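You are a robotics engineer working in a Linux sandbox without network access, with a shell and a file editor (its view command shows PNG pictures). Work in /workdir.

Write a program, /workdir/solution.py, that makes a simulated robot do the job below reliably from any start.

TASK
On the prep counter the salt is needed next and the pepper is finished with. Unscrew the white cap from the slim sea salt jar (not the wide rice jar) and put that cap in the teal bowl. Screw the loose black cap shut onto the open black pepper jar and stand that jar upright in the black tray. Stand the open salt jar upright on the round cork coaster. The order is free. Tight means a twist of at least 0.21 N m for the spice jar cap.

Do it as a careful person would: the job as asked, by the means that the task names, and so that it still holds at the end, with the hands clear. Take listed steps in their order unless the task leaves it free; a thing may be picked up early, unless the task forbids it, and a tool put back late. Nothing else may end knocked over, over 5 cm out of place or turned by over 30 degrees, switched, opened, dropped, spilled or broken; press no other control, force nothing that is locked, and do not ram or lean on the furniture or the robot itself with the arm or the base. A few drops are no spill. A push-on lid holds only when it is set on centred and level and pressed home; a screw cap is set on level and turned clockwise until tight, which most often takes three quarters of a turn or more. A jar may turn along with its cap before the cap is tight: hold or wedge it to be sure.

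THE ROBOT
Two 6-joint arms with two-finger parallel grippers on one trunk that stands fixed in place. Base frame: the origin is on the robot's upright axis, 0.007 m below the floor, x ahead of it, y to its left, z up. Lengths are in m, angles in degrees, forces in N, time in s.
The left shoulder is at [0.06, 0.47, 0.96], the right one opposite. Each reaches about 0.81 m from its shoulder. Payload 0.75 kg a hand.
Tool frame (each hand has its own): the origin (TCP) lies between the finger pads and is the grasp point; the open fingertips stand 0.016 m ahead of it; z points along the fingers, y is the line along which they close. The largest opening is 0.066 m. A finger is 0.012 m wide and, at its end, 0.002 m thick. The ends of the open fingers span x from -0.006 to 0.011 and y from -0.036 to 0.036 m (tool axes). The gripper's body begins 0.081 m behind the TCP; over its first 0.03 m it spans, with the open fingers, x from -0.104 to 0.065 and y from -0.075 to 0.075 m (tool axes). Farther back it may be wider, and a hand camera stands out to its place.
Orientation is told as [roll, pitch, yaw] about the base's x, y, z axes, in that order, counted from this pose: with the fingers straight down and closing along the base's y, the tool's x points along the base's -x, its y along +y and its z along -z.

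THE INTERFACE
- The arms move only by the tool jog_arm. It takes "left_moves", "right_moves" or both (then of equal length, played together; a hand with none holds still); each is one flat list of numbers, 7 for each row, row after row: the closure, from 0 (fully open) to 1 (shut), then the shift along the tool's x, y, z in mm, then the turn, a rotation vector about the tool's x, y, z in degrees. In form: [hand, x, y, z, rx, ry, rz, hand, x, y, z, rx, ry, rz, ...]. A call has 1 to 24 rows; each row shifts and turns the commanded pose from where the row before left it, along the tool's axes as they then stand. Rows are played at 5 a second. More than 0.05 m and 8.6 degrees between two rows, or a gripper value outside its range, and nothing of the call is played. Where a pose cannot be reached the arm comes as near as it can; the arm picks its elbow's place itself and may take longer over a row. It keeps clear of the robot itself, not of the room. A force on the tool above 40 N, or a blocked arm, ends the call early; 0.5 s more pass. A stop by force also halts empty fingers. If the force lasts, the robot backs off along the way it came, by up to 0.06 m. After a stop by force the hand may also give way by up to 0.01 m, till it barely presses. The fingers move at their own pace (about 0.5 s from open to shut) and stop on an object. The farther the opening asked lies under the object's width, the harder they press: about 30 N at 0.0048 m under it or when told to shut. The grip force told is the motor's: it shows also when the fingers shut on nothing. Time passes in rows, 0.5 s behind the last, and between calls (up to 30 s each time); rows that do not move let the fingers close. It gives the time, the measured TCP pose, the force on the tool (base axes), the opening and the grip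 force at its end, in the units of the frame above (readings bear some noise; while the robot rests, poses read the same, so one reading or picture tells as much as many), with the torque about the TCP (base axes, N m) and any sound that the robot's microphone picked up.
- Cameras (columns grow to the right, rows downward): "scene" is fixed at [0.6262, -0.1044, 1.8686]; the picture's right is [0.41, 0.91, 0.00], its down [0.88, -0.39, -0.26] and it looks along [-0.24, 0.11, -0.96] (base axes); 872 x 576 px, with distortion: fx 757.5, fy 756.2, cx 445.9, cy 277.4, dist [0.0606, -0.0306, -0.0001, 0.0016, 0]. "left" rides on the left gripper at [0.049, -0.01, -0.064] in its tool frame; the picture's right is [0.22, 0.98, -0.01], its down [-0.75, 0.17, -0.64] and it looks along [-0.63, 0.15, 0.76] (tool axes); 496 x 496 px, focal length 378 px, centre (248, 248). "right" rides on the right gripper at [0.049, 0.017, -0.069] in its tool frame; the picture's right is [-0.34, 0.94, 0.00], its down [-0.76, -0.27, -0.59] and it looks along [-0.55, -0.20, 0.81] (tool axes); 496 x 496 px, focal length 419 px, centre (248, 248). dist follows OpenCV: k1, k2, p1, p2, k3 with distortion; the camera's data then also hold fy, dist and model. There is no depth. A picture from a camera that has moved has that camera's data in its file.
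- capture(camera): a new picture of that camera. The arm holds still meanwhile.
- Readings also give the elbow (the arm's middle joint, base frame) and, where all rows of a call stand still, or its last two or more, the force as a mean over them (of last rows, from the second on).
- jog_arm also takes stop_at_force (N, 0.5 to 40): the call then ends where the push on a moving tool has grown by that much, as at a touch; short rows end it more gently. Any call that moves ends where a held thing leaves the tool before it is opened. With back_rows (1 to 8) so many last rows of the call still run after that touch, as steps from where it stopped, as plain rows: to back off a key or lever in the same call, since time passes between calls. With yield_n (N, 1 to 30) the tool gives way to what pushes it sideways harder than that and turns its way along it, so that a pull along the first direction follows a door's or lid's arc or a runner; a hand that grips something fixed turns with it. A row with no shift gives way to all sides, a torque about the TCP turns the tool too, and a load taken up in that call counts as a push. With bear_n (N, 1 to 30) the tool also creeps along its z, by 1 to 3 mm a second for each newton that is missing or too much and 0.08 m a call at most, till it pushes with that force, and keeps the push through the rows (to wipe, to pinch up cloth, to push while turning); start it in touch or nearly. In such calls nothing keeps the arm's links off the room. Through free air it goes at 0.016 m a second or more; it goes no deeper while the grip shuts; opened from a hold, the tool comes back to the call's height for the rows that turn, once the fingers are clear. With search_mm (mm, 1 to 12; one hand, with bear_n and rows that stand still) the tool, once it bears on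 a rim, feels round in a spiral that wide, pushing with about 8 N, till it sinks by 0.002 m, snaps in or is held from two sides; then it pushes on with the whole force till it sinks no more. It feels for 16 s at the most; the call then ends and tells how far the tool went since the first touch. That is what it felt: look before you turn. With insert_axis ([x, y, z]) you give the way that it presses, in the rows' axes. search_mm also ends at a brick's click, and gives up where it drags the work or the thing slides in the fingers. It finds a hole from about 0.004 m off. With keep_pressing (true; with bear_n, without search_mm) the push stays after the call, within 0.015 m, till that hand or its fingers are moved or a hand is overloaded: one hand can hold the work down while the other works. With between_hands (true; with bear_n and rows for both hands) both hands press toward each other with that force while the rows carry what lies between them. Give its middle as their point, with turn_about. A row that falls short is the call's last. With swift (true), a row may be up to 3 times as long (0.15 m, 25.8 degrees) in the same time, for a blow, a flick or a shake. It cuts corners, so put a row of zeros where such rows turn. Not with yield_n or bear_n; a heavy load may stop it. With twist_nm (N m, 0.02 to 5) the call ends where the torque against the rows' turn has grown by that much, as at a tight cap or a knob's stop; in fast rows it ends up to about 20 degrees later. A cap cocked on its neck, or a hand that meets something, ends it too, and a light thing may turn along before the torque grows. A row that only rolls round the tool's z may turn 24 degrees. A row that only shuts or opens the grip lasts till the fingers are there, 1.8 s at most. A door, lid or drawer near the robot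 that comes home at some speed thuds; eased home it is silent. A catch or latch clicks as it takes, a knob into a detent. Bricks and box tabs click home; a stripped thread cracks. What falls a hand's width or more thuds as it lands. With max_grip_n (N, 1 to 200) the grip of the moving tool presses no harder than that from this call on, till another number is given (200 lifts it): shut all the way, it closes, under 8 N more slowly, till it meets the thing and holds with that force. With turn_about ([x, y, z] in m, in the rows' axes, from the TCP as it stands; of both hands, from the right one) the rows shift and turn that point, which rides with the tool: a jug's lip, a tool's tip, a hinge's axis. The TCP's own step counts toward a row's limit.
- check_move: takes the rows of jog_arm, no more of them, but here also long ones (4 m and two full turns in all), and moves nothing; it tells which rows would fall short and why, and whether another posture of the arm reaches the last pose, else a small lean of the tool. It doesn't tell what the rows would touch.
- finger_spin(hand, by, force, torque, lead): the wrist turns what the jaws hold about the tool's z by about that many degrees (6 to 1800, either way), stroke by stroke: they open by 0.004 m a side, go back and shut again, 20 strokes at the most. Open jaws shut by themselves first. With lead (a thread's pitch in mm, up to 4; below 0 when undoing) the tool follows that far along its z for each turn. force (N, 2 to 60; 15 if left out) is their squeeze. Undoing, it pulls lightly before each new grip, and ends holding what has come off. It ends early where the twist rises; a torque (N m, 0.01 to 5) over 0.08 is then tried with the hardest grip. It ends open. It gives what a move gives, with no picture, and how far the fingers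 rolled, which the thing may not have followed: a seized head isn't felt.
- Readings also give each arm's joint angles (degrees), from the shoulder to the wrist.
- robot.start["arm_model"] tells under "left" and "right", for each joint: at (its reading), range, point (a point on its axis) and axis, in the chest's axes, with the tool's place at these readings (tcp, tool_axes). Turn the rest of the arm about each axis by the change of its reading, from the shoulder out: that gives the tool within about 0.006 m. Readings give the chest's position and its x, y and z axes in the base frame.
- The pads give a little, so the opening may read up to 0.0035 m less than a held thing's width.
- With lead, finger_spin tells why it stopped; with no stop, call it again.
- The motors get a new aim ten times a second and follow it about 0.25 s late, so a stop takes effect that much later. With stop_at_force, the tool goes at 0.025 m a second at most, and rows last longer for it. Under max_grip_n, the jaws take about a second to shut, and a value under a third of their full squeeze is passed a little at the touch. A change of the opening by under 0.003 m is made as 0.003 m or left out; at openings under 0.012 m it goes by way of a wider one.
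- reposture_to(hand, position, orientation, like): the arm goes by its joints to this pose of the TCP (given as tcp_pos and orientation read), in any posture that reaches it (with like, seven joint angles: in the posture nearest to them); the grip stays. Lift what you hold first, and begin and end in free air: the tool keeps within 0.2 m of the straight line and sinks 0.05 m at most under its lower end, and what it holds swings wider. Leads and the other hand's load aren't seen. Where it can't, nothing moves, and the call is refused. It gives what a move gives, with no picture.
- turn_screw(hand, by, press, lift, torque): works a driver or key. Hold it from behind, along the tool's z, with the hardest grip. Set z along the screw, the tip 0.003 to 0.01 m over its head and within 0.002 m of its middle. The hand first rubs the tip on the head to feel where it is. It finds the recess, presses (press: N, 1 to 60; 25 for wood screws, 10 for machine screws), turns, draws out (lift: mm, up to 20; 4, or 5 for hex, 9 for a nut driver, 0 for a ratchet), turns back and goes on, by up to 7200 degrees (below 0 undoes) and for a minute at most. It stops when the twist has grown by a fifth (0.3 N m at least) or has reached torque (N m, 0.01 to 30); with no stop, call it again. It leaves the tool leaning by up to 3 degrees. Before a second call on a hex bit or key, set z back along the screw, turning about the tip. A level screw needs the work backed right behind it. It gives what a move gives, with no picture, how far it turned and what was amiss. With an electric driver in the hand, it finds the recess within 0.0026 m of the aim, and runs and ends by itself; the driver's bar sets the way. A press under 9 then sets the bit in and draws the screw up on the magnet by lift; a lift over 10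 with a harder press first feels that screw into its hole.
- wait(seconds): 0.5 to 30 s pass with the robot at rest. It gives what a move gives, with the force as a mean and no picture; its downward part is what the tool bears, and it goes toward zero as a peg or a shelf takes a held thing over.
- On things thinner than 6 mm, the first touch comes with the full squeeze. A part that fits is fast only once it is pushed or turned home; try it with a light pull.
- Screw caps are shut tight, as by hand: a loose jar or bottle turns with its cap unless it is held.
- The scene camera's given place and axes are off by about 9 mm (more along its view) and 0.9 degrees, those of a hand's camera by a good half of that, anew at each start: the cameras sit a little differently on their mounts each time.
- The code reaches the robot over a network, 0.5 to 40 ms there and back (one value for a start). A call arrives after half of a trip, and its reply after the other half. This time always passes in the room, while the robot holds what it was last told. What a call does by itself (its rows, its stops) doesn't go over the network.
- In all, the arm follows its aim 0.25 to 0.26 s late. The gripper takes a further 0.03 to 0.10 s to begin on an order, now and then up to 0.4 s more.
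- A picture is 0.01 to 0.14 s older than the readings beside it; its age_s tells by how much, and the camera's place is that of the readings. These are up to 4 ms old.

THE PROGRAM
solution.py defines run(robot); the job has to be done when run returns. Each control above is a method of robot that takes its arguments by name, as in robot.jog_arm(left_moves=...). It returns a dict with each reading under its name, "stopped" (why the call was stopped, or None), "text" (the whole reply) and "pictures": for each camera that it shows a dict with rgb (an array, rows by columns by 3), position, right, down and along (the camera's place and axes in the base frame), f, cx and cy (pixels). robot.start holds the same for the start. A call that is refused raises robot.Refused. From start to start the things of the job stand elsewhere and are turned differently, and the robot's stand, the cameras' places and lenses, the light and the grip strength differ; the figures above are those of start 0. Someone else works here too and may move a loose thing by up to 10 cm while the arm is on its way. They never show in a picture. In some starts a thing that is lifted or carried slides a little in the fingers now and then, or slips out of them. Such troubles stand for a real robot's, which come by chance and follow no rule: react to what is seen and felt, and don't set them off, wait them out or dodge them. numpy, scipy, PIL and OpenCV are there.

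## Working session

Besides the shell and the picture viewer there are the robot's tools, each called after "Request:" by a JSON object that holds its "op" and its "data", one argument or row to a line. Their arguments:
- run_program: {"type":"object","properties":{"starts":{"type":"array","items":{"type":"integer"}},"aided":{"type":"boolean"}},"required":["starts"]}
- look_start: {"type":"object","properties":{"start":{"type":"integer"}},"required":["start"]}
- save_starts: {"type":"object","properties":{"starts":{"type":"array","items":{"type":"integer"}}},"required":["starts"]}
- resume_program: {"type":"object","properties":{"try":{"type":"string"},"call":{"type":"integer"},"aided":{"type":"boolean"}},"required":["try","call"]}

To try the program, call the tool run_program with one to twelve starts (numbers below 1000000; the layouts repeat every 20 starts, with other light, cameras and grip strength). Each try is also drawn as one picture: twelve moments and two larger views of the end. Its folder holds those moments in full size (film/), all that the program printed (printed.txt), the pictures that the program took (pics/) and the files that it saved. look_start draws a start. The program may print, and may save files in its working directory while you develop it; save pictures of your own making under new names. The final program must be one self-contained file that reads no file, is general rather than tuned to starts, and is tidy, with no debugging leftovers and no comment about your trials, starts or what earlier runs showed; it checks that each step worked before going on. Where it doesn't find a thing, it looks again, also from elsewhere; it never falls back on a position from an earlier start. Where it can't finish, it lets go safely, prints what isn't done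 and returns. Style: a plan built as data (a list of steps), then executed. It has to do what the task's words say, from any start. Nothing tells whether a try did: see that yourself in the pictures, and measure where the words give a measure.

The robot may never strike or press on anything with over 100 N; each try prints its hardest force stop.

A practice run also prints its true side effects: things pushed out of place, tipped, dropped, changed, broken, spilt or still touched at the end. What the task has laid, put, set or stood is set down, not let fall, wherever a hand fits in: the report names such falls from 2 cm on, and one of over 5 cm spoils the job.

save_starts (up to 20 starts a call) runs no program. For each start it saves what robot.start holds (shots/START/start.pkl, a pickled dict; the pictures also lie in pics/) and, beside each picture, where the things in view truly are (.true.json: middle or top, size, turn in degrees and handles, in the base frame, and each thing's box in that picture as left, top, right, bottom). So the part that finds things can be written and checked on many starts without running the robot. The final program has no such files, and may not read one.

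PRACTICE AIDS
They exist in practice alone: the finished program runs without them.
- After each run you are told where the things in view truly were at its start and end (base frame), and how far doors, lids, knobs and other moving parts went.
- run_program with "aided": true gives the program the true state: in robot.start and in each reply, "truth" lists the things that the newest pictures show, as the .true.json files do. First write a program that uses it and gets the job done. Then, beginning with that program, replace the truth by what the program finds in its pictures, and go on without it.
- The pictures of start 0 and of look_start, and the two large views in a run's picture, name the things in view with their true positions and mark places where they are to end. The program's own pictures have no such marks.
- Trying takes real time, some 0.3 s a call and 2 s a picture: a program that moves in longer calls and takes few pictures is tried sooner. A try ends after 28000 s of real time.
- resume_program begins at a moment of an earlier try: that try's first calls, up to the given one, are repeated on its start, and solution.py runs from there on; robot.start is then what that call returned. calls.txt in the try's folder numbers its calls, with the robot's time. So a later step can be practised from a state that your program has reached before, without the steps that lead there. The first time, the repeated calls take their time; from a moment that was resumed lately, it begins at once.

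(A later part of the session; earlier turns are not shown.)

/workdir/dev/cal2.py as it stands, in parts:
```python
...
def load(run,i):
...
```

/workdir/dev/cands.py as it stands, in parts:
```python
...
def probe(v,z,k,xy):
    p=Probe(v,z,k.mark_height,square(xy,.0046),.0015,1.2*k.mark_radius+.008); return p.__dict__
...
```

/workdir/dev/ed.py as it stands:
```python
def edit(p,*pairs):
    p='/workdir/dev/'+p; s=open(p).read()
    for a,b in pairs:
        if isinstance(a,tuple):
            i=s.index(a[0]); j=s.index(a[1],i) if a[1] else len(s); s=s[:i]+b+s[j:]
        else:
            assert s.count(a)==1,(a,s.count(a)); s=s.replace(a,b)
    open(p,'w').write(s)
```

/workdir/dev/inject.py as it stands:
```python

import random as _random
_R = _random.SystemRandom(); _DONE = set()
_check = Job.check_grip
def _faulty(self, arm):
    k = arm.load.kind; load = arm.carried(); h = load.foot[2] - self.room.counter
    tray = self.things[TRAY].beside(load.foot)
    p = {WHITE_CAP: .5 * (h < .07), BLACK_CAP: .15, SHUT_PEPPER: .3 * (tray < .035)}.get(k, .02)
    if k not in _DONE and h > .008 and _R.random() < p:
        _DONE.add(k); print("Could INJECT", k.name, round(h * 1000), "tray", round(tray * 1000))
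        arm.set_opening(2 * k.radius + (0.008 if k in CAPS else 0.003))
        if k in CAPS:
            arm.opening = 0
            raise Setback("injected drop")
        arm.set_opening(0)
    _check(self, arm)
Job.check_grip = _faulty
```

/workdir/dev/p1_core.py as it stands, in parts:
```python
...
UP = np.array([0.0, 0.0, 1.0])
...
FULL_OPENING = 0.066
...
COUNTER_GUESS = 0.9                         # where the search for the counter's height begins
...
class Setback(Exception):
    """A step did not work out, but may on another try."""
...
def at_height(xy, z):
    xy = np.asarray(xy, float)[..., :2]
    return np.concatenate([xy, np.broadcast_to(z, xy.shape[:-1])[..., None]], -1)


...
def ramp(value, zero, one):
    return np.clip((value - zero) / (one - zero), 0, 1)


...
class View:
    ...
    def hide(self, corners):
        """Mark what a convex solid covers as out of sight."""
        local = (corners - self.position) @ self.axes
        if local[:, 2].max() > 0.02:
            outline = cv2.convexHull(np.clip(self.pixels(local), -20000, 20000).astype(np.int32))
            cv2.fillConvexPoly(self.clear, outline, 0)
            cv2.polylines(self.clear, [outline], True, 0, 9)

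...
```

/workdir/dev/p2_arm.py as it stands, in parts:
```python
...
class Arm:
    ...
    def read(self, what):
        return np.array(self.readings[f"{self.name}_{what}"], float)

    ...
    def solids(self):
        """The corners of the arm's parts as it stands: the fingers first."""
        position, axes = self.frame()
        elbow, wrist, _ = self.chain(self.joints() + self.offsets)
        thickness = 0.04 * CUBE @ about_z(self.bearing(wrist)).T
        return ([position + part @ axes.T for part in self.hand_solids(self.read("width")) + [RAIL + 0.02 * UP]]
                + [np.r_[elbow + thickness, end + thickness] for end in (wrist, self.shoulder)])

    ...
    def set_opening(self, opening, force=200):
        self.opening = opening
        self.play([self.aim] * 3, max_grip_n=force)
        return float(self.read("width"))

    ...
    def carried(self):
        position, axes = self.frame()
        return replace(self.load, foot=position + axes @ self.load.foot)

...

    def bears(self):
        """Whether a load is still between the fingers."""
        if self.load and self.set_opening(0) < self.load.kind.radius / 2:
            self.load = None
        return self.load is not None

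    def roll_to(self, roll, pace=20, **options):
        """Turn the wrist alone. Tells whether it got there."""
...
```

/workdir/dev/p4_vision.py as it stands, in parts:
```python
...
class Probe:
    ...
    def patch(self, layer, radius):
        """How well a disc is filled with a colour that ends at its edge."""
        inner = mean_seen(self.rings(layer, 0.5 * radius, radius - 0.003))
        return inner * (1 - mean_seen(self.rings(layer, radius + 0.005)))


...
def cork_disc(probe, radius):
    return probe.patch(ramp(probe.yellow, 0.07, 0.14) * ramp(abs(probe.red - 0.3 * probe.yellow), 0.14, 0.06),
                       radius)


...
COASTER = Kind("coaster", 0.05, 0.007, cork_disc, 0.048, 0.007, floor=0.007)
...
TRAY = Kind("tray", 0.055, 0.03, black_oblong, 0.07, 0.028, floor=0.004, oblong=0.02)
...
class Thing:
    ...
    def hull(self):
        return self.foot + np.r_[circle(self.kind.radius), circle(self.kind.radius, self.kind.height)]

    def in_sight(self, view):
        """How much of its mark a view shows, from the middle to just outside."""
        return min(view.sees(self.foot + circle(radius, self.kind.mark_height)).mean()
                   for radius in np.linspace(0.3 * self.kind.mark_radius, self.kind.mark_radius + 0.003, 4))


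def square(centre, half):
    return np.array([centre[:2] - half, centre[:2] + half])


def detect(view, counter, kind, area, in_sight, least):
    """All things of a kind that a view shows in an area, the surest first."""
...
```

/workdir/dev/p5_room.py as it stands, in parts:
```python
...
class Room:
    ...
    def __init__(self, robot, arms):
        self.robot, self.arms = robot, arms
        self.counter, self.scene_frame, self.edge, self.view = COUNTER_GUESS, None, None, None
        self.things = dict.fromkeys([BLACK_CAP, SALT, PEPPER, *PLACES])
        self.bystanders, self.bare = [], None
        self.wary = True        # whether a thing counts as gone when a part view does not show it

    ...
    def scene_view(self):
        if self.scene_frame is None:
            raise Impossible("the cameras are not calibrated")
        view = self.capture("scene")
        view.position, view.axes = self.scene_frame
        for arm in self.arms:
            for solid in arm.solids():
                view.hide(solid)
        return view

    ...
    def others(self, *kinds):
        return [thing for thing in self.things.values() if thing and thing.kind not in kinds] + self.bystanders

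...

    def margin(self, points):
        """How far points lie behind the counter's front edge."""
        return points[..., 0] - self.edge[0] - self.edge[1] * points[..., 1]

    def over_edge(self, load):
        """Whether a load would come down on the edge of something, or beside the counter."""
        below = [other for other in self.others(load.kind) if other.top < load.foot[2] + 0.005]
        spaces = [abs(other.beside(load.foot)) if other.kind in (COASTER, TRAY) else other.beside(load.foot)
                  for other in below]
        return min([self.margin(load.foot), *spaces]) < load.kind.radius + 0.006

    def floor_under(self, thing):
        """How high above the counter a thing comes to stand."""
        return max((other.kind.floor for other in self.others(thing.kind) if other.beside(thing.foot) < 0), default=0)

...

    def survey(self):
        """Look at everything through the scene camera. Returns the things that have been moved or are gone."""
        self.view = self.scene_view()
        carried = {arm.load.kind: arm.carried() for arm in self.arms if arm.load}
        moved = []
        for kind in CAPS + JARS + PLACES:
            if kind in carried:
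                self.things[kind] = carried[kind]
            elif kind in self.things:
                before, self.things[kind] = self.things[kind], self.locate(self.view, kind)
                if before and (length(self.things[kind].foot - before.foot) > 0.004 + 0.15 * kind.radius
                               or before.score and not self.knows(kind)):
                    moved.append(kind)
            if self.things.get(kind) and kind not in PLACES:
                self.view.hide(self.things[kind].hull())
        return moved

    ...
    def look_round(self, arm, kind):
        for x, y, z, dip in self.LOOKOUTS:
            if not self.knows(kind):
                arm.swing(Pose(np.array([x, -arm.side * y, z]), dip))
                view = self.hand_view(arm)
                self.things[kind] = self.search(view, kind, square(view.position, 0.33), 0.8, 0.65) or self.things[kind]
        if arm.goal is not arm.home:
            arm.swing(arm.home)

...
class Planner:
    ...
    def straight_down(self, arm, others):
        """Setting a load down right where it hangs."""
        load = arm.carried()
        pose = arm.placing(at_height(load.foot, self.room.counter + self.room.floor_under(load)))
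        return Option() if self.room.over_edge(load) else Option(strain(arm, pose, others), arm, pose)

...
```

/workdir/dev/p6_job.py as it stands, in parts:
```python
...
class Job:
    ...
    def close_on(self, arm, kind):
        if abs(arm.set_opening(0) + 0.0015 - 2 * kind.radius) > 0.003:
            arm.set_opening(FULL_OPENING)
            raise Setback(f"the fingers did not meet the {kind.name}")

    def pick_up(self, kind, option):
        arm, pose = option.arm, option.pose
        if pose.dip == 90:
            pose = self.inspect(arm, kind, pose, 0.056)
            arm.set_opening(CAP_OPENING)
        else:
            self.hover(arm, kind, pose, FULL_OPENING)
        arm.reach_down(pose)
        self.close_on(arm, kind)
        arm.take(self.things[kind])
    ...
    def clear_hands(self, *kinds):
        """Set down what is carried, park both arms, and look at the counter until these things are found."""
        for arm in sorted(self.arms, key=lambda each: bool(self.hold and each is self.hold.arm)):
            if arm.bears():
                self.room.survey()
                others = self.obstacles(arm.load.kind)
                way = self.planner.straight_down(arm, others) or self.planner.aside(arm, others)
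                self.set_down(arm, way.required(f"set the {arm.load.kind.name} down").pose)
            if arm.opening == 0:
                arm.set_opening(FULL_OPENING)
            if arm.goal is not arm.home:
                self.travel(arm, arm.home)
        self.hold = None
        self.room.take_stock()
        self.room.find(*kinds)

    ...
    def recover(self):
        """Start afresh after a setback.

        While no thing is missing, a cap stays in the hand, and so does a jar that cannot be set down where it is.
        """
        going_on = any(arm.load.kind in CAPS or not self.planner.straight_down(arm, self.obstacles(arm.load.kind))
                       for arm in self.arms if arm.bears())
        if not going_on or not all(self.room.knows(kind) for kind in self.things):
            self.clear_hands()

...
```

```bash
cd /workdir && python - <<'EOF'
exec(open('/workdir/dev/ed.py').read())
edit('p4_vision.py',
('''    return probe.patch(ramp(probe.yellow, 0.07, 0.14) * ramp(abs(probe.red - 0.3 * probe.yellow), 0.14, 0.06),
                       radius)
''','''    hue = probe.red - 0.2 * probe.yellow
    return probe.patch(ramp(probe.yellow, 0.06, 0.125) * ramp(abs(hue - 0.04), 0.125, 0.065), radius)
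'''))
edit('p2_arm.py',
('''    def bears(self):
        """Whether a load is still between the fingers."""
        if self.load and self.set_opening(0) < self.load.kind.radius / 2:
            self.load = None
        return self.load is not None

''',''))
edit('p5_room.py',
('''        self.counter, self.scene_frame, self.edge, self.view = COUNTER_GUESS, None, None, None
''','''        self.counter, self.scene_frame, self.edge = COUNTER_GUESS, None, None
        self.first_view, self.view = None, None
'''),
('''            for solid in arm.solids():
                view.hide(solid)
''','''            for solid in arm.solids() + ([arm.carried().hull()] if arm.load else []):
                view.hide(solid)
'''),
('''    def margin(self, points):''','''    def lose(self, thing):
        """Note that a thing has to be looked for, and where it may have come down."""
        self.things[thing.kind] = replace(thing, foot=self.under(thing), score=0)

    def margin(self, points):'''),
(('''        below = [other for other in self.others(load.kind)''','''    def survey(self):'''),
'''        spaces = [self.margin(load.foot)]
        for other in self.others(load.kind):
            beside, alongside = other.beside(load.foot), load.foot[2] + 0.005 < other.top
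            spaces.append((abs(beside) if other.kind in (COASTER, TRAY) else beside) + 0.01 * alongside)
        return min(spaces) < load.kind.radius + 0.006

    def under(self, thing):
        """Where a thing's foot comes to stand if it goes straight down."""
        floors = [other.kind.floor for other in self.others(thing.kind) if other.beside(thing.foot) < 0]
        return at_height(thing.foot, self.counter + max(floors, default=0))

    def search(self, view, kind, area, in_sight, least):
        """The things of a kind in an area, the likeliest first, each stood on what lies under it."""
        for thing in detect(view, self.counter, kind, area, in_sight, least):
            if self.margin(thing.foot) > 0.01:
                ray = view.position - thing.foot - kind.mark_height * UP
                yield replace(thing, foot=thing.foot + (self.under(thing)[2] - self.counter) * ray / ray[2])

    def is_lookalike(self, thing):
        """Whether its place looked so from the first, when the thing itself was elsewhere."""
        return bool(detect(self.first_view, self.counter, thing.kind, square(thing.foot, 0.005), 0.5, 0.45))

    def locate(self, view, kind):
        """A thing as a view shows it: unchanged if it is hidden, and with a score of 0 if it is gone."""
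        known = self.things[kind]
        if known is None:
            return next(self.search(view, kind, self.AREA, kind.least_sight, 0.6), None)
        near = next(self.search(view, kind, square(known.foot, 0.012), 0.3, 0.35 if known.score else 0.5), None)
        score, sight = near.score if near else 0, known.in_sight(view)
        if score < 0.75:
            area, least = (square(known.foot, 0.12), 0.72) if known.score else (self.AREA, 0.6)
            for elsewhere in self.search(view, kind, area, kind.least_sight, max(score + 0.2, least)):
                if not self.is_lookalike(elsewhere):
                    return elsewhere
        if near:
            return near if sight > 0.9 else replace(known, score=score)
        return known if sight < (0.6 if self.wary else 0.9) else replace(known, score=0)

'''),
('''        self.view = self.scene_view()
''','''        self.view = self.scene_view()
        self.first_view = self.first_view or self.view
'''),
('''                self.things[kind] = self.search(view, kind, square(view.position, 0.33), 0.8, 0.65) or self.things[kind]
''','''                found = self.search(view, kind, square(view.position, 0.33), 0.8, 0.65)
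                self.things[kind] = next(found, self.things[kind])
'''),
('''at_height(load.foot, self.room.counter + self.room.floor_under(load))''','self.room.under(load)'))
edit('p6_job.py',
('''            arm.set_opening(FULL_OPENING)
            raise Setback(f"the fingers did not meet the {kind.name}")
''','''            arm.set_opening(FULL_OPENING)
            if kind in self.things:
                self.room.lose(self.things[kind])
            raise Setback(f"the fingers did not meet the {kind.name}")

    def bears(self, arm):
        """Whether a load is still between the fingers."""
        if arm.load and arm.set_opening(0) < arm.load.kind.radius / 2:
            self.room.lose(arm.carried())
            arm.load = None
        return arm.load is not None
'''),
('            if arm.bears():','            if self.bears(arm):'),('if arm.bears())','if self.bears(arm))'))
EOF
grep -n "floor_under\|bears" dev/p[0-9]_*.py
```

```text
dev/p6_job.py:67:    def bears(self, arm):
dev/p6_job.py:130:            if self.bears(arm):
dev/p6_job.py:152:                       for arm in self.arms if self.bears(arm))
```

```bash
cd /workdir && python - <<'EOF'
exec(open('/workdir/dev/ed.py').read())
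edit('p5_room.py',
('''        return bool(detect(self.first_view, self.counter, thing.kind, square(thing.foot, 0.005), 0.5, 0.45))
''','''        return any(self.search(self.first_view, thing.kind, square(thing.foot, 0.005), 0.5, thing.score - 0.2))
'''))
EOF
export OMP_NUM_THREADS=1 OPENBLAS_NUM_THREADS=1; python dev/tdet.py | grep coaster; time python dev/b9.py runs/028_* runs/029_start{41,48,51,52,54}
```

```text
coaster 100 low 1020:0.85 1040:0.88 1003:0.92 38:0.93 1057:0.94 | false 24:0.67(0.58,0.48) 1006:0.64(0.60,0.48) 16:0.62(0.59,0.47) 1:0.61(0.66,0.42) | margin 0.33 err [1.08 3.17 3.2 ]
white cap | 0.4: 1 0.35 | 0.6: 2 0.86 1.00 | 0.9: 1076 0.87 0.88 0.96 0.97 []
black cap | 0.4: 18 0.79 0.88 0.89 0.90 | 0.6: 43 0.83 0.84 0.85 0.86 | 0.9: 634 0.78 0.79 0.80 0.81 []
salt jar | 0.4: 4 0.89 0.89 0.90 1.00 | 0.6: 9 0.68 0.82 0.98 0.99 | 0.9: 51 0.76 0.89 0.97 0.97 []
open salt jar | 0.4: 23 0.56 0.66 0.76 0.81 | 0.6: 21 0.82 0.82 0.83 0.84 | 0.9: 837 0.60 0.62 0.66 0.67 [('029_start48', 95), ('029_start52', 87), ('029_start52', 98)]
shut pepper jar | 0.4: 4 0.04 0.57 1.00 1.00 | 0.6: 8 0.05 0.52 0.66 0.80 | 0.9: 50 0.63 0.63 0.64 0.65 [('028_start27', 144), ('028_start41', 117), ('029_start41', 132), ('029_start41', 167), ('029_start41', 168)]
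pepper jar | 0.4: 26 0.60 0.61 0.61 0.75 | 0.6: 30 0.86 0.87 0.89 0.90 | 0.9: 735 0.77 0.78 0.80 0.81 []
coaster | 0.4: 13 0.81 0.84 0.92 0.96 | 0.6: 41 0.88 0.89 0.91 0.93 | 0.9: 511 0.93 0.93 0.95 0.95 []
bowl | 0.4: 605 0.96 0.97 0.97 0.97 | 0.6: 20 0.95 0.96 0.96 0.96 | 0.9: 296 0.96 0.96 0.96 0.96 []
tray | 0.4: 46 0.81 0.86 0.87 0.88 | 0.6: 143 0.80 0.82 0.86 0.87 | 0.9: 1029 0.76 0.78 0.80 0.80 []
real	0m32.841s
user	0m57.079s
sys	0m3.319s
```

```bash
cd /workdir && dev/build.sh && python -c "import ast;ast.parse(open('solution.py').read())" && grep -c INJECT solution.py; cat dev/sum.sh dev/build.sh
```

```text
1850 solution.py
0
#!/bin/bash
for d in "$@"; do echo "== $d $(( $(stat -c %Y $d/printed.txt) - $(stat -c %Y $d/solution.py) )) s, from $(stat -c %y $d/solution.py | cut -c12-16)"; grep -e '^Could' -e '^Not done' -e '^The job' -e Error -e '!! [0-9]* [a-z_]* [^N]' $d/printed.txt | cut -c1-170; done
#!/bin/bash
# build.sh [final]
cd /workdir
if [ "$1" = final ]; then cat dev/p[1-6]_*.py | grep -v '^ *trace(' > solution.py
elif [ "$1" = inject ]; then cat dev/p[0-6]_*.py dev/wrap.py dev/inject.py > solution.py
else cat dev/p[0-6]_*.py dev/wrap.py > solution.py; fi
python -m py_compile solution.py && wc -l solution.py
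```

Request:
{"op": "run_program", "data": {
  "starts": [57,58,59,60,61,62,63,64,65,66,67,68],
  "aided": true
}}

```text
start 57: the program ran to its end; ended at 665 s after 653 calls; force stops 0; side effects: none; picture: runs/033_start57/film.png
truly, at the start (base frame, m): spice jar middle [0.433, 0.129, 0.956], turned 67.0 degrees; spice jar cap middle [0.433, 0.129, 0.998], turned 67.0 degrees; bowl middle [0.676, 0.13, 0.937], turned -84.0 degrees; spice jar middle [0.469, -0.249, 0.961], turned -22.0 degrees; takeout tray middle [0.383, 0.267, 0.925], turned -99.0 degrees; coaster middle [0.501, -0.099, 0.913], turned 125.0 degrees; spice jar cap middle [0.365, -0.096, 0.919], turned -53.0 degrees; spice jar cap middle [0.625, 0.032, 1.008], turned -95.0 degrees; spice jar middle [0.625, 0.032, 0.961], turned -95.0 degrees; lentil jar lid middle [0.637, -0.165, 1.015], turned -95.0 degrees; rice jar lid middle [0.646, -0.06, 1.015], turned -95.0 degrees; dough ball middle [0.644, 0.318, 0.931], turned -67.0 degrees; lentil jar middle [0.637, -0.165, 0.965], turned -95.0 degrees; dough ball middle [0.662, 0.277, 0.931], turned -67.0 degrees; side plate middle [0.653, 0.298, 0.922], turned -67.0 degrees; rice jar middle [0.646, -0.06, 0.965], turned -95.0 degrees
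truly, at the end (base frame, m): spice jar middle [0.504, -0.097, 0.963], turned 56.0 degrees; spice jar cap middle [0.685, 0.12, 0.925], turned 67.0 degrees; bowl middle [0.676, 0.13, 0.937], turned -84.0 degrees; spice jar middle [0.386, 0.263, 0.965], turned 28.0 degrees; takeout tray middle [0.383, 0.267, 0.925], turned -99.0 degrees; coaster middle [0.501, -0.099, 0.913], turned 125.0 degrees; spice jar cap middle [0.386, 0.263, 1.012], turned 103.0 degrees; kitchen timer minute button middle [0.549, -0.531, 0.931], slid to -0.0 (shut 0.0, open 0.003); kitchen timer second button middle [0.547, -0.558, 0.931], slid to -0.0 (shut 0.0, open 0.003); kitchen timer start button middle [0.544, -0.585, 0.931], slid to -0.0 (shut 0.0, open 0.003); kitchen timer middle [0.563, -0.56, 0.919], turned -95.0 degrees; spoon middle [0.648, -0.483, 0.914], turned -87.0 degrees; banana piece middle [0.651, -0.332, 0.923], turned -66.0 degrees; dough ball middle [0.644, 0.318, 0.931], turned -67.0 degrees; drinking glass middle [0.691, 0.438, 0.961], turned -95.0 degrees; banana piece middle [0.647, -0.284, 0.923], turned -86.0 degrees
truly, parts that move: kitchen timer minute button slides from 0 (shut) to 3 (open) mm: -0 at the start, -0 to -0 on the way, -0 at the end; kitchen timer second button slides from 0 (shut) to 3 (open) mm: -0 at the start, -0 to -0 on the way, -0 at the end; kitchen timer start button slides from 0 (shut) to 3 (open) mm: -0 at the start, -0 to -0 on the way, -0 at the end; probe thermometer button slides from 0 (shut) to 3 (open) mm: -0 at the start, -0 to -0 on the way, -0 at the end

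start 58: the program ran to its end; ended at 833 s after 838 calls; force stops 0; side effects: none; picture: runs/033_start58/film.png
truly, at the start (base frame, m): spice jar middle [0.381, -0.059, 0.945], turned -87.0 degrees; spice jar cap middle [0.381, -0.059, 0.987], turned -87.0 degrees; bowl middle [0.639, 0.043, 0.925], turned -100.0 degrees; spice jar middle [0.378, -0.347, 0.95], turned 14.0 degrees; takeout tray middle [0.396, 0.212, 0.913], turned 57.0 degrees; coaster middle [0.472, -0.151, 0.902], turned -100.0 degrees; spice jar cap middle [0.382, -0.251, 0.907], turned -67.0 degrees; rice jar lid middle [0.626, -0.162, 1.003], turned -94.0 degrees; spice jar cap middle [0.602, -0.07, 0.996], turned -94.0 degrees; banana piece middle [0.561, -0.384, 0.912], turned -58.0 degrees; rice jar middle [0.626, -0.162, 0.954], turned -94.0 degrees; spice jar middle [0.602, -0.07, 0.95], turned -94.0 degrees; lentil jar lid middle [0.664, -0.262, 1.003], turned -94.0 degrees; drinking glass middle [0.626, 0.338, 0.951], turned -81.0 degrees; mango piece middle [0.6, -0.36, 0.913], turned -18.0 degrees; lime half middle [0.644, 0.481, 0.923], turned -94.0 degrees
truly, at the end (base frame, m): spice jar middle [0.472, -0.151, 0.952], turned -110.0 degrees; spice jar cap middle [0.647, 0.036, 0.913], turned -89.0 degrees; bowl middle [0.639, 0.043, 0.925], turned -100.0 degrees; spice jar middle [0.455, 0.217, 0.954], turned 65.0 degrees; takeout tray middle [0.456, 0.223, 0.913], turned 56.0 degrees; coaster middle [0.472, -0.151, 0.902], turned -100.0 degrees; spice jar cap middle [0.455, 0.217, 1.0], turned 104.0 degrees; banana piece middle [0.561, -0.384, 0.912], turned -58.0 degrees; kitchen timer minute button middle [0.538, -0.635, 0.919], slid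 to -0.0 (shut 0.0, open 0.003); banana piece middle [0.586, -0.425, 0.912], turned -38.0 degrees; kitchen timer second button middle [0.536, -0.662, 0.919], slid to -0.0 (shut 0.0, open 0.003); berry tray middle [0.593, -0.392, 0.911], turned -58.0 degrees; kitchen timer start button middle [0.534, -0.689, 0.919], slid to -0.0 (shut 0.0, open 0.003); mango piece middle [0.6, -0.36, 0.913], turned -18.0 degrees; kitchen timer middle [0.552, -0.663, 0.907], turned -94.0 degrees; mango piece middle [0.625, -0.4, 0.913], turned 2.0 degrees
truly, parts that move: kitchen timer minute button slides from 0 (shut) to 3 (open) mm: -0 at the start, -0 to -0 on the way, -0 at the end; kitchen timer second button slides from 0 (shut) to 3 (open) mm: -0 at the start, -0 to -0 on the way, -0 at the end; kitchen timer start button slides from 0 (shut) to 3 (open) mm: -0 at the start, -0 to -0 on the way, -0 at the end

start 59: the program ran to its end; ended at 715 s after 699 calls; force stops 0; side effects: none; picture: runs/033_start59/film.png
truly, at the start (base frame, m): spice jar middle [0.375, -0.033, 0.947], turned -79.0 degrees; spice jar cap middle [0.375, -0.033, 0.989], turned -79.0 degrees; bowl middle [0.588, 0.107, 0.928], turned -90.0 degrees; spice jar middle [0.493, -0.316, 0.952], turned 5.0 degrees; takeout tray middle [0.34, 0.104, 0.916], turned -160.0 degrees; coaster middle [0.516, -0.171, 0.904], turned 26.0 degrees; spice jar cap middle [0.341, -0.193, 0.91], turned -57.0 degrees; spice jar cap middle [0.59, -0.001, 0.998], turned -86.0 degrees; spice jar middle [0.59, -0.001, 0.952], turned -86.0 degrees; lentil jar lid middle [0.633, -0.194, 1.006], turned -86.0 degrees; lentil jar middle [0.633, -0.194, 0.956], turned -86.0 degrees; spice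 jar cap middle [0.67, -0.001, 0.998], turned -76.0 degrees; rice jar lid middle [0.677, -0.099, 1.006], turned -59.0 degrees; spice jar middle [0.67, -0.001, 0.952], turned -76.0 degrees; banana piece middle [0.643, -0.314, 0.914], turned -80.0 degrees
truly, at the end (base frame, m): spice jar middle [0.517, -0.169, 0.954], turned -98.0 degrees; spice jar cap middle [0.598, 0.099, 0.916], turned -66.0 degrees; bowl middle [0.588, 0.107, 0.928], turned -90.0 degrees; spice jar middle [0.344, 0.107, 0.956], turned 47.0 degrees; takeout tray middle [0.34, 0.104, 0.916], turned -160.0 degrees; coaster middle [0.516, -0.171, 0.904], turned 26.0 degrees; lime half middle [0.554, 0.546, 0.926], turned -86.0 degrees; drinking glass middle [0.612, 0.413, 0.954], turned -65.0 degrees; kitchen timer minute button middle [0.604, -0.57, 0.922], slid to -0.0 (shut 0.0, open 0.003); spice jar cap middle [0.344, 0.107, 1.002], turned 94.0 degrees; chopping board middle [0.597, 0.58, 0.907], turned -86.0 degrees; kitchen timer second button middle [0.606, -0.597, 0.922], slid to -0.0 (shut 0.0, open 0.003); kitchen timer start button middle [0.608, -0.624, 0.922], slid to -0.0 (shut 0.0, open 0.003); kitchen timer middle [0.622, -0.596, 0.91], turned -86.0 degrees; banana piece middle [0.652, -0.361, 0.914], turned -60.0 degrees; banana piece middle [0.643, -0.314, 0.914], turned -80.0 degrees
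truly, parts that move: kitchen timer minute button slides from 0 (shut) to 3 (open) mm: -0 at the start, -0 to -0 on the way, -0 at the end; kitchen timer second button slides from 0 (shut) to 3 (open) mm: -0 at the start, -0 to -0 on the way, -0 at the end; kitchen timer start button slides from 0 (shut) to 3 (open) mm: -0 at the start, -0 to -0 on the way, -0 at the end; probe thermometer button slides from 0 (shut) to 3 (open) mm: -0 at the start, -0 to -0 on the way, -0 at the end

start 60: the program ran to its end; ended at 933 s after 940 calls; force stops 0; side effects: none; picture: runs/033_start60/film.png
truly, at the start (base frame, m): spice jar middle [0.51, 0.131, 0.953], turned 100.0 degrees; spice jar cap middle [0.51, 0.131, 0.995], turned 100.0 degrees; bowl middle [0.676, 0.196, 0.934], turned -68.0 degrees; spice jar middle [0.482, -0.186, 0.958], turned -142.0 degrees; takeout tray middle [0.473, 0.259, 0.922], turned 117.0 degrees; coaster middle [0.54, -0.043, 0.91], turned -91.0 degrees; spice jar cap middle [0.416, -0.029, 0.916], turned -142.0 degrees; orange half middle [0.605, 0.731, 0.938], turned -77.0 degrees; lime half middle [0.618, 0.648, 0.932], turned -77.0 degrees; spice jar cap middle [0.653, 0.095, 1.004], turned -83.0 degrees; rice jar lid middle [0.693, 0.009, 1.012], turned -83.0 degrees
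truly, at the end (base frame, m): spice jar middle [0.542, -0.042, 0.96], turned 97.0 degrees; spice jar cap middle [0.688, 0.192, 0.922], turned 116.0 degrees; bowl middle [0.676, 0.196, 0.934], turned -68.0 degrees; spice jar middle [0.474, 0.26, 0.962], turned -106.0 degrees; takeout tray middle [0.473, 0.259, 0.922], turned 117.0 degrees; coaster middle [0.54, -0.043, 0.91], turned -91.0 degrees; spice jar cap middle [0.474, 0.26, 1.008], turned 41.0 degrees; drinking glass middle [0.664, 0.508, 0.959], turned -87.0 degrees; lime half middle [0.618, 0.648, 0.932], turned -77.0 degrees; dough ball middle [0.659, 0.39, 0.928], turned -83.0 degrees; side plate middle [0.661, 0.368, 0.918], turned -83.0 degrees; dough ball middle [0.664, 0.345, 0.928], turned -83.0 degrees; kitchen timer minute button middle [0.694, -0.472, 0.928], slid to -0.0 (shut 0.0, open 0.003); orange half middle [0.605, 0.731, 0.938], turned -77.0 degrees; kitchen timer second button middle [0.697, -0.499, 0.928], slid to -0.0 (shut 0.0, open 0.003)
truly, parts that move: kitchen timer minute button slides from 0 (shut) to 3 (open) mm: -0 at the start, -0 to -0 on the way, -0 at the end; kitchen timer second button slides from 0 (shut) to 3 (open) mm: -0 at the start, -0 to -0 on the way, -0 at the end; kitchen timer start button slides from 0 (shut) to 3 (open) mm: -0 at the start, -0 to -0 on the way, -0 at the end

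start 61: the program ran to its end; ended at 808 s after 819 calls; force stops 0; side effects: none; picture: runs/033_start61/film.png
truly, at the start (base frame, m): spice jar middle [0.446, -0.05, 0.952], turned -87.0 degrees; spice jar cap middle [0.446, -0.05, 0.994], turned -87.0 degrees; bowl middle [0.619, 0.029, 0.932], turned -98.0 degrees; spice jar middle [0.528, -0.379, 0.957], turned 174.0 degrees; takeout tray middle [0.483, 0.176, 0.92], turned 122.0 degrees; coaster middle [0.457, -0.146, 0.908], turned 102.0 degrees; spice jar cap middle [0.336, -0.186, 0.914], turned -95.0 degrees; rice jar lid middle [0.625, -0.162, 1.01], turned -96.0 degrees; lentil jar lid middle [0.627, -0.268, 1.01], turned -110.0 degrees; spice jar cap middle [0.604, -0.07, 1.003], turned -96.0 degrees; rice jar middle [0.625, -0.162, 0.96], turned -96.0 degrees; lentil jar middle [0.627, -0.268, 0.96], turned -110.0 degrees; spice jar middle [0.604, -0.07, 0.957], turned -96.0 degrees; banana piece middle [0.609, -0.382, 0.918], turned -92.0 degrees; spice jar cap middle [0.683, -0.083, 1.003], turned -86.0 degrees; banana piece middle [0.607, -0.43, 0.918], turned -72.0 degrees
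truly, at the end (base frame, m): spice jar middle [0.461, -0.145, 0.958], turned -97.0 degrees; spice jar cap middle [0.629, 0.025, 0.92], turned -96.0 degrees; bowl middle [0.619, 0.029, 0.932], turned -98.0 degrees; spice jar middle [0.485, 0.173, 0.961], turned -120.0 degrees; takeout tray middle [0.483, 0.176, 0.92], turned 122.0 degrees; coaster middle [0.457, -0.145, 0.908], turned 102.0 degrees; kitchen timer minute button middle [0.523, -0.632, 0.926], slid to -0.0 (shut 0.0, open 0.003); kitchen timer second button middle [0.521, -0.659, 0.926], slid to -0.0 (shut 0.0, open 0.003); spice jar cap middle [0.485, 0.173, 1.007], turned 132.0 degrees; kitchen timer start button middle [0.518, -0.686, 0.926], slid to -0.0 (shut 0.0, open 0.003); kitchen timer middle [0.536, -0.661, 0.914], turned -96.0 degrees; banana piece middle [0.607, -0.43, 0.918], turned -72.0 degrees; banana piece middle [0.609, -0.382, 0.918], turned -92.0 degrees; lentil jar lid middle [0.627, -0.268, 1.01], turned -110.0 degrees; berry tray middle [0.631, -0.407, 0.918], turned -92.0 degrees; lime half middle [0.659, 0.476, 0.93], turned -96.0 degrees
truly, parts that move: kitchen timer minute button slides from 0 (shut) to 3 (open) mm: -0 at the start, -0 to -0 on the way, -0 at the end; kitchen timer second button slides from 0 (shut) to 3 (open) mm: -0 at the start, -0 to -0 on the way, -0 at the end; kitchen timer start button slides from 0 (shut) to 3 (open) mm: -0 at the start, -0 to -0 on the way, -0 at the end; probe thermometer button slides from 0 (shut) to 3 (open) mm: -0 at the start, -0 to -0 on the way, -0 at the end

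start 62: the program ran to its end; ended at 713 s after 721 calls; force stops 0; side effects: spice jar cap was let fall 2 cm into its place; picture: runs/033_start62/film.png
truly, at the start (base frame, m): spice jar middle [0.374, 0.065, 0.95], turned 178.0 degrees; spice jar cap middle [0.374, 0.065, 0.992], turned 178.0 degrees; bowl middle [0.664, 0.147, 0.929], turned -82.0 degrees; spice jar middle [0.529, -0.241, 0.955], turned 166.0 degrees; takeout tray middle [0.38, 0.274, 0.918], turned -47.0 degrees; coaster middle [0.488, -0.052, 0.906], turned 77.0 degrees; spice jar cap middle [0.372, -0.058, 0.912], turned -90.0 degrees; lentil jar lid middle [0.58, -0.139, 1.008], turned -100.0 degrees; lentil jar middle [0.58, -0.139, 0.958], turned -100.0 degrees; spice jar cap middle [0.611, 0.045, 1.001], turned -97.0 degrees; rice jar lid middle [0.63, -0.047, 1.008], turned -97.0 degrees; spice jar middle [0.611, 0.045, 0.955], turned -97.0 degrees; rice jar middle [0.63, -0.047, 0.958], turned -97.0 degrees; banana piece middle [0.604, -0.252, 0.916], turned -97.0 degrees; banana piece middle [0.598, -0.299, 0.916], turned -77.0 degrees
truly, at the end (base frame, m): spice jar middle [0.488, -0.05, 0.956], turned 167.0 degrees; spice jar cap middle [0.673, 0.14, 0.918], turned -153.0 degrees; bowl middle [0.664, 0.147, 0.929], turned -82.0 degrees; spice jar middle [0.384, 0.27, 0.959], turned -142.0 degrees; takeout tray middle [0.38, 0.274, 0.918], turned -47.0 degrees; coaster middle [0.488, -0.051, 0.906], turned 77.0 degrees; spice jar cap middle [0.384, 0.27, 1.005], turned 100.0 degrees; kitchen timer minute button middle [0.522, -0.516, 0.924], slid to -0.0 (shut 0.0, open 0.003); kitchen timer second button middle [0.518, -0.543, 0.924], slid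 to -0.0 (shut 0.0, open 0.003); kitchen timer start button middle [0.515, -0.57, 0.924], slid to -0.0 (shut 0.0, open 0.003); kitchen timer middle [0.534, -0.545, 0.912], turned -97.0 degrees; spoon middle [0.622, -0.47, 0.907], turned -89.0 degrees; banana piece middle [0.598, -0.299, 0.916], turned -77.0 degrees; banana piece middle [0.604, -0.252, 0.916], turned -97.0 degrees; berry tray middle [0.624, -0.278, 0.916], turned -97.0 degrees; mango piece middle [0.644, -0.305, 0.917], turned -37.0 degrees
truly, parts that move: kitchen timer minute button slides from 0 (shut) to 3 (open) mm: -0 at the start, -0 to -0 on the way, -0 at the end; kitchen timer second button slides from 0 (shut) to 3 (open) mm: -0 at the start, -0 to -0 on the way, -0 at the end; kitchen timer start button slides from 0 (shut) to 3 (open) mm: -0 at the start, -0 to -0 on the way, -0 at the end

start 63: the program ran to its end; ended at 705 s after 706 calls; force stops 0; side effects: none; picture: runs/033_start63/film.png
truly, at the start (base frame, m): spice jar middle [0.5, 0.087, 0.949], turned -168.0 degrees; spice jar cap middle [0.5, 0.087, 0.991], turned -168.0 degrees; bowl middle [0.633, 0.174, 0.93], turned -95.0 degrees; spice jar middle [0.38, -0.192, 0.954], turned -7.0 degrees; takeout tray middle [0.453, 0.334, 0.918], turned 44.0 degrees; coaster middle [0.495, -0.101, 0.906], turned -27.0 degrees; spice jar cap middle [0.337, -0.065, 0.912], turned -73.0 degrees; spice jar cap middle [0.613, 0.065, 1.0], turned -92.0 degrees; lentil jar lid middle [0.636, -0.131, 1.008], turned -92.0 degrees; rice jar lid middle [0.64, -0.026, 1.008], turned -92.0 degrees; spice jar middle [0.613, 0.065, 0.954], turned -92.0 degrees; lentil jar middle [0.636, -0.131, 0.958],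 turned -92.0 degrees; banana piece middle [0.575, -0.28, 0.916], turned -114.0 degrees; rice jar middle [0.64, -0.026, 0.958], turned -92.0 degrees; banana piece middle [0.608, -0.246, 0.916], turned -134.0 degrees; berry tray middle [0.608, -0.279, 0.915], turned -134.0 degrees
truly, at the end (base frame, m): spice jar middle [0.497, -0.101, 0.956], turned 180.0 degrees; spice jar cap middle [0.644, 0.168, 0.918], turned -162.0 degrees; bowl middle [0.633, 0.174, 0.93], turned -95.0 degrees; spice jar middle [0.451, 0.333, 0.958], turned 25.0 degrees; takeout tray middle [0.453, 0.334, 0.918], turned 44.0 degrees; coaster middle [0.495, -0.1, 0.906], turned -27.0 degrees; spice jar cap middle [0.451, 0.333, 1.004], turned 65.0 degrees; kitchen timer minute button middle [0.567, -0.501, 0.924], slid to -0.0 (shut 0.0, open 0.003); kitchen timer second button middle [0.566, -0.528, 0.924], slid to -0.0 (shut 0.0, open 0.003); kitchen timer start button middle [0.565, -0.555, 0.924], slid to -0.0 (shut 0.0, open 0.003); kitchen timer middle [0.582, -0.529, 0.912], turned -92.0 degrees; drinking glass middle [0.625, 0.462, 0.956], turned -61.0 degrees; banana piece middle [0.575, -0.28, 0.916], turned -114.0 degrees; mango piece middle [0.609, -0.312, 0.916], turned -74.0 degrees; berry tray middle [0.608, -0.279, 0.915], turned -134.0 degrees; spoon middle [0.664, -0.448, 0.907], turned -84.0 degrees
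truly, parts that move: kitchen timer minute button slides from 0 (shut) to 3 (open) mm: -0 at the start, -0 to -0 on the way, -0 at the end; kitchen timer second button slides from 0 (shut) to 3 (open) mm: -0 at the start, -0 to -0 on the way, -0 at the end; kitchen timer start button slides from 0 (shut) to 3 (open) mm: -0 at the start, -0 to -0 on the way, -0 at the end

start 64: the program ran to its end; ended at 676 s after 670 calls; force stops 0; side effects: spice jar cap was let fall 2 cm into its place; picture: runs/033_start64/film.png
truly, at the start (base frame, m): spice jar middle [0.336, -0.035, 0.955], turned 163.0 degrees; spice jar cap middle [0.336, -0.035, 0.997], turned 163.0 degrees; bowl middle [0.631, 0.061, 0.936], turned -16.0 degrees; spice jar middle [0.447, -0.26, 0.96], turned 5.0 degrees; takeout tray middle [0.381, 0.112, 0.924], turned 18.0 degrees; coaster middle [0.471, -0.158, 0.912], turned -72.0 degrees; spice jar cap middle [0.384, -0.227, 0.918], turned -85.0 degrees; lentil jar lid middle [0.577, -0.231, 1.014], turned -97.0 degrees; lentil jar middle [0.577, -0.231, 0.964], turned -97.0 degrees; rice jar lid middle [0.606, -0.126, 1.014], turned -92.0 degrees; spice jar cap middle [0.579, -0.035, 1.006], turned -92.0 degrees; banana piece middle [0.536, -0.373, 0.922], turned -64.0 degrees; rice jar middle [0.606, -0.126, 0.964], turned -92.0 degrees; lime half middle [0.6, 0.514, 0.933], turned -92.0 degrees; spice jar middle [0.579, -0.035, 0.96], turned -92.0 degrees; drinking glass middle [0.608, 0.371, 0.957], turned -64.0 degrees
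truly, at the end (base frame, m): spice jar middle [0.473, -0.156, 0.962], turned 147.0 degrees; spice jar cap middle [0.637, 0.057, 0.924], turned 171.0 degrees; bowl middle [0.631, 0.061, 0.936], turned -16.0 degrees; spice jar middle [0.379, 0.114, 0.964], turned 42.0 degrees; takeout tray middle [0.381, 0.112, 0.924], turned 18.0 degrees; coaster middle [0.471, -0.158, 0.912], turned -72.0 degrees; banana piece middle [0.536, -0.373, 0.922], turned -64.0 degrees; kitchen timer minute button middle [0.533, -0.602, 0.93], slid to -0.0 (shut 0.0, open 0.003); banana piece middle [0.557, -0.417, 0.922], turned -44.0 degrees; kitchen timer second button middle [0.531, -0.629, 0.93], slid to -0.0 (shut 0.0, open 0.003); berry tray middle [0.567, -0.385, 0.921], turned -64.0 degrees; kitchen timer start button middle [0.53, -0.656, 0.93], slid to -0.0 (shut 0.0, open 0.003); kitchen timer middle [0.547, -0.629, 0.918], turned -92.0 degrees; mango piece middle [0.577, -0.353, 0.922], turned -24.0 degrees; mango piece middle [0.598, -0.397, 0.922], turned -4.0 degrees; spice jar cap middle [0.379, 0.114, 1.01], turned 103.0 degrees
truly, parts that move: kitchen timer start button slides from 0 (shut) to 3 (open) mm: -0 at the start, -0 to -0 on the way, -0 at the end; kitchen timer minute button slides from 0 (shut) to 3 (open) mm: -0 at the start, -0 to -0 on the way, -0 at the end; kitchen timer second button slides from 0 (shut) to 3 (open) mm: -0 at the start, -0 to -0 on the way, -0 at the end

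start 65: the program ran to its end; ended at 709 s after 704 calls; force stops 0; side effects: none; picture: runs/033_start65/film.png
truly, at the start (base frame, m): spice jar middle [0.398, 0.071, 0.947], turned 93.0 degrees; spice jar cap middle [0.398, 0.071, 0.989], turned 93.0 degrees; bowl middle [0.615, 0.172, 0.927], turned -92.0 degrees; spice jar middle [0.518, -0.22, 0.952], turned 10.0 degrees; takeout tray middle [0.395, 0.193, 0.915], turned 148.0 degrees; coaster middle [0.516, -0.053, 0.904], turned 28.0 degrees; spice jar cap middle [0.389, -0.06, 0.909], turned -51.0 degrees; spice jar cap middle [0.615, 0.059, 0.998], turned -84.0 degrees; lentil jar lid middle [0.634, -0.143, 1.005], turned -79.0 degrees; spice jar middle [0.615, 0.059, 0.952], turned -84.0 degrees; lentil jar middle [0.634, -0.143, 0.955], turned -79.0 degrees; rice jar lid middle [0.654, -0.028, 1.005], turned -84.0 degrees; rice jar middle [0.654, -0.028, 0.955], turned -84.0 degrees
truly, at the end (base frame, m): spice jar middle [0.517, -0.052, 0.953], turned 81.0 degrees; spice jar cap middle [0.624, 0.166, 0.915], turned 112.0 degrees; bowl middle [0.615, 0.172, 0.927], turned -92.0 degrees; spice jar middle [0.394, 0.191, 0.956], turned 51.0 degrees; takeout tray middle [0.395, 0.193, 0.915], turned 148.0 degrees; coaster middle [0.516, -0.053, 0.904], turned 28.0 degrees; spice jar cap middle [0.394, 0.191, 1.002], turned 126.0 degrees; drinking glass middle [0.605, 0.47, 0.951], turned -84.0 degrees; lime half middle [0.56, 0.608, 0.926], turned -84.0 degrees; dough ball middle [0.627, 0.353, 0.921], turned -84.0 degrees; kitchen timer minute button middle [0.646, -0.509, 0.921], slid to -0.0 (shut 0.0, open 0.003); kitchen timer second button middle [0.649, -0.536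, 0.921], slid to -0.0 (shut 0.0, open 0.003); chopping board middle [0.604, 0.64, 0.907], turned -84.0 degrees; side plate middle [0.629, 0.331, 0.911], turned -84.0 degrees; kitchen timer start button middle [0.652, -0.563, 0.921], slid to -0.0 (shut 0.0, open 0.003); grapefruit half middle [0.644, 0.602, 0.934], turned -84.0 degrees
truly, parts that move: kitchen timer minute button slides from 0 (shut) to 3 (open) mm: -0 at the start, -0 to -0 on the way, -0 at the end; kitchen timer second button slides from 0 (shut) to 3 (open) mm: -0 at the start, -0 to -0 on the way, -0 at the end; kitchen timer start button slides from 0 (shut) to 3 (open) mm: -0 at the start, -0 to -0 on the way, -0 at the end; probe thermometer button slides from 0 (shut) to 3 (open) mm: -0 at the start, -0 to -0 on the way, -0 at the end

start 66: the program ran to its end; ended at 726 s after 750 calls; force stops 0; side effects: spice jar cap was let fall 2 cm into its place; picture: runs/033_start66/film.png
truly, at the start (base frame, m): spice jar middle [0.502, 0.08, 0.944], turned -97.0 degrees; spice jar cap middle [0.502, 0.08, 0.986], turned -97.0 degrees; bowl middle [0.659, 0.102, 0.925], turned -75.0 degrees; spice jar middle [0.538, -0.293, 0.949], turned 170.0 degrees; takeout tray middle [0.36, 0.121, 0.912], turned -2.0 degrees; coaster middle [0.548, -0.129, 0.901], turned 75.0 degrees; spice jar cap middle [0.378, -0.139, 0.906], turned -83.0 degrees; orange half middle [0.563, 0.622, 0.927], turned -74.0 degrees; lime half middle [0.582, 0.54, 0.922], turned -74.0 degrees; spice jar cap middle [0.628, -0.012, 0.995], turned -88.0 degrees; chopping board middle [0.617, 0.58, 0.903], turned -74.0 degrees; orange half middle [0.641, 0.64, 0.927], turned -74.0 degrees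; spice jar middle [0.628, -0.012, 0.949], turned -88.0 degrees; lentil jar lid middle [0.665, -0.206, 1.002], turned -88.0 degrees; measuring jug middle [0.647, 0.809, 0.97], turned 112.0 degrees; grapefruit half middle [0.662, 0.549, 0.931], turned -74.0 degrees
truly, at the end (base frame, m): spice jar middle [0.549, -0.127, 0.951], turned -142.0 degrees; spice jar cap middle [0.668, 0.091, 0.912], turned -150.0 degrees; bowl middle [0.659, 0.102, 0.925], turned -75.0 degrees; spice jar middle [0.361, 0.122, 0.953], turned -151.0 degrees; takeout tray middle [0.36, 0.121, 0.912], turned -2.0 degrees; coaster middle [0.548, -0.129, 0.901], turned 75.0 degrees; spice jar cap middle [0.361, 0.122, 0.999], turned 96.0 degrees; kitchen timer minute button middle [0.624, -0.581, 0.918], slid to -0.0 (shut 0.0, open 0.003); kitchen timer second button middle [0.625, -0.608, 0.918], slid to -0.0 (shut 0.0, open 0.003); kitchen timer start button middle [0.626, -0.635, 0.918], slid to -0.0 (shut 0.0, open 0.003); banana piece middle [0.656, -0.373, 0.91], turned -55.0 degrees; kitchen timer middle [0.641, -0.607, 0.906], turned -88.0 degrees; banana piece middle [0.644, -0.327, 0.91], turned -75.0 degrees
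truly, parts that move: kitchen timer minute button slides from 0 (shut) to 3 (open) mm: -0 at the start, -0 to -0 on the way, -0 at the end; kitchen timer second button slides from 0 (shut) to 3 (open) mm: -0 at the start, -0 to -0 on the way, -0 at the end; probe thermometer button slides from 0 (shut) to 3 (open) mm: -0 at the start, -0 to -0 on the way, -0 at the end; kitchen timer start button slides from 0 (shut) to 3 (open) mm: -0 at the start, -0 to -0 on the way, -0 at the end

start 67: the program ran to its end; ended at 732 s after 741 calls; force stops 0; side effects: none; picture: runs/033_start67/film.png
truly, at the start (base frame, m): spice jar middle [0.506, 0.087, 0.943], turned -162.0 degrees; spice jar cap middle [0.506, 0.087, 0.985], turned -162.0 degrees; bowl middle [0.665, 0.251, 0.923], turned -80.0 degrees; spice jar middle [0.425, -0.136, 0.948], turned -37.0 degrees; takeout tray middle [0.388, 0.278, 0.912], turned -62.0 degrees; coaster middle [0.559, -0.09, 0.9], turned -168.0 degrees; spice jar cap middle [0.409, 0.003, 0.906], turned -65.0 degrees; spice jar cap middle [0.632, 0.148, 0.994], turned -83.0 degrees; spice jar middle [0.632, 0.148, 0.948], turned -83.0 degrees; lentil jar lid middle [0.685, -0.042, 1.002], turned -83.0 degrees; rice jar lid middle [0.673, 0.062, 1.002], turned -83.0 degrees
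truly, at the end (base frame, m): spice jar middle [0.559, -0.087, 0.95], turned 179.0 degrees; spice jar cap middle [0.676, 0.246, 0.912], turned -155.0 degrees; bowl middle [0.665, 0.251, 0.923], turned -80.0 degrees; spice jar middle [0.387, 0.279, 0.952], turned -10.0 degrees; takeout tray middle [0.388, 0.278, 0.912], turned -62.0 degrees; coaster middle [0.559, -0.09, 0.9], turned -168.0 degrees; spice jar cap middle [0.387, 0.279, 0.998], turned 89.0 degrees; drinking glass middle [0.555, 0.55, 0.951], turned -73.0 degrees; dough ball middle [0.657, 0.445, 0.918], turned -92.0 degrees; dough ball middle [0.655, 0.402, 0.918], turned -92.0 degrees; side plate middle [0.656, 0.423, 0.908], turned -92.0 degrees; kitchen timer minute button middle [0.674, -0.419, 0.918], slid to -0.0 (shut 0.0, open 0.003); kitchen timer second button middle [0.677, -0.445, 0.918], slid to -0.0 (shut 0.0, open 0.003); kitchen timer start button middle [0.68, -0.472, 0.918], slid to -0.0 (shut 0.0, open 0.003)
truly, parts that move: kitchen timer minute button slides from 0 (shut) to 3 (open) mm: -0 at the start, -0 to -0 on the way, -0 at the end; kitchen timer second button slides from 0 (shut) to 3 (open) mm: -0 at the start, -0 to -0 on the way, -0 at the end; kitchen timer start button slides from 0 (shut) to 3 (open) mm: -0 at the start, -0 to -0 on the way, -0 at the end

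start 68: the program ran to its end; ended at 844 s after 858 calls; force stops 0; side effects: none; picture: runs/033_start68/film.png
truly, at the start (base frame, m): spice jar middle [0.386, -0.041, 0.951], turned -81.0 degrees; spice jar cap middle [0.386, -0.041, 0.993], turned -81.0 degrees; bowl middle [0.626, 0.136, 0.931], turned -176.0 degrees; spice jar middle [0.499, -0.231, 0.956], turned -168.0 degrees; takeout tray middle [0.431, 0.132, 0.919], turned 70.0 degrees; coaster middle [0.522, -0.075, 0.908], turned 81.0 degrees; spice jar cap middle [0.36, -0.175, 0.913], turned -115.0 degrees; lentil jar lid middle [0.627, -0.172, 1.009], turned -64.0 degrees; lime half middle [0.537, 0.576, 0.929], turned -84.0 degrees; drinking glass middle [0.585, 0.443, 0.956], turned -84.0 degrees; lentil jar middle [0.627, -0.172, 0.959], turned -64.0 degrees; orange half middle [0.532, 0.672, 0.933], turned -84.0 degrees; rice jar lid middle [0.648, -0.055, 1.009], turned -79.0 degrees; spice jar cap middle [0.601, 0.032, 1.002], turned -84.0 degrees; chopping board middle [0.581, 0.613, 0.91], turned -84.0 degrees; grapefruit half middle [0.623, 0.57, 0.936], turned -84.0 degrees
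truly, at the end (base frame, m): spice jar middle [0.523, -0.072, 0.957], turned -94.0 degrees; spice jar cap middle [0.637, 0.131, 0.919], turned -70.0 degrees; bowl middle [0.626, 0.136, 0.932], turned -176.0 degrees; spice jar middle [0.431, 0.132, 0.96], turned -128.0 degrees; takeout tray middle [0.431, 0.132, 0.919], turned 70.0 degrees; coaster middle [0.522, -0.075, 0.908], turned 81.0 degrees; spice jar cap middle [0.431, 0.132, 1.006], turned 65.0 degrees; kitchen timer minute button middle [0.64, -0.535, 0.925], slid to -0.0 (shut 0.0, open 0.003); kitchen timer second button middle [0.643, -0.562, 0.925], slid to -0.0 (shut 0.0, open 0.003); kitchen timer start button middle [0.646, -0.589, 0.925], slid to -0.0 (shut 0.0, open 0.003); kitchen timer middle [0.659, -0.56, 0.913], turned -84.0 degrees; side plate middle [0.64, 0.31, 0.916], turned -100.0 degrees; dough ball middle [0.636, 0.288, 0.926], turned -100.0 degrees; banana piece middle [0.642, -0.291, 0.918], turned -56.0 degrees
truly, parts that move: kitchen timer minute button slides from 0 (shut) to 3 (open) mm: -0 at the start, -0 to -0 on the way, -0 at the end; kitchen timer second button slides from 0 (shut) to 3 (open) mm: -0 at the start, -0 to -0 on the way, -0 at the end; kitchen timer start button slides from 0 (shut) to 3 (open) mm: -0 at the start, -0 to -0 on the way, -0 at the end
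```

```bash
cd /workdir; cp solution.py dev/sol_033.py; dev/sum.sh runs/033_*
```

```text
== runs/033_start57 2075 s, from 05:00
The job is done.
== runs/033_start58 2852 s, from 04:59
Could not unscrew the white cap from the salt jar: the salt jar has slid in the fingers.
Could not stand the open salt jar on the coaster: the tray is not where it was.
The job is done.
== runs/033_start59 2403 s, from 05:02
The job is done.
== runs/033_start60 3067 s, from 05:04
Could not unscrew the white cap from the salt jar: the salt jar has slid in the fingers.
Could not set the black cap on the pepper jar: the pepper jar has slid in the fingers.
Could not stand the pepper jar in the tray: the shut pepper jar has slid in the fingers.
The job is done.
== runs/033_start61 2691 s, from 05:02
Could not set the black cap on the pepper jar: the pepper jar has slid in the fingers.
The job is done.
== runs/033_start62 2208 s, from 05:02
The job is done.
== runs/033_start63 2359 s, from 04:59
The job is done.
== runs/033_start64 2301 s, from 05:02
The job is done.
== runs/033_start65 2483 s, from 04:59
The job is done.
== runs/033_start66 2452 s, from 05:04
The job is done.
== runs/033_start67 2436 s, from 05:04
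Could not stand the open salt jar on the coaster: the open salt jar has slid in the fingers.
The job is done.
== runs/033_start68 2726 s, from 05:04
Could not set the black cap on the pepper jar: the pepper jar has slid in the fingers.
Could not set the black cap on the pepper jar: the pepper jar has slid in the fingers.
The job is done.
```

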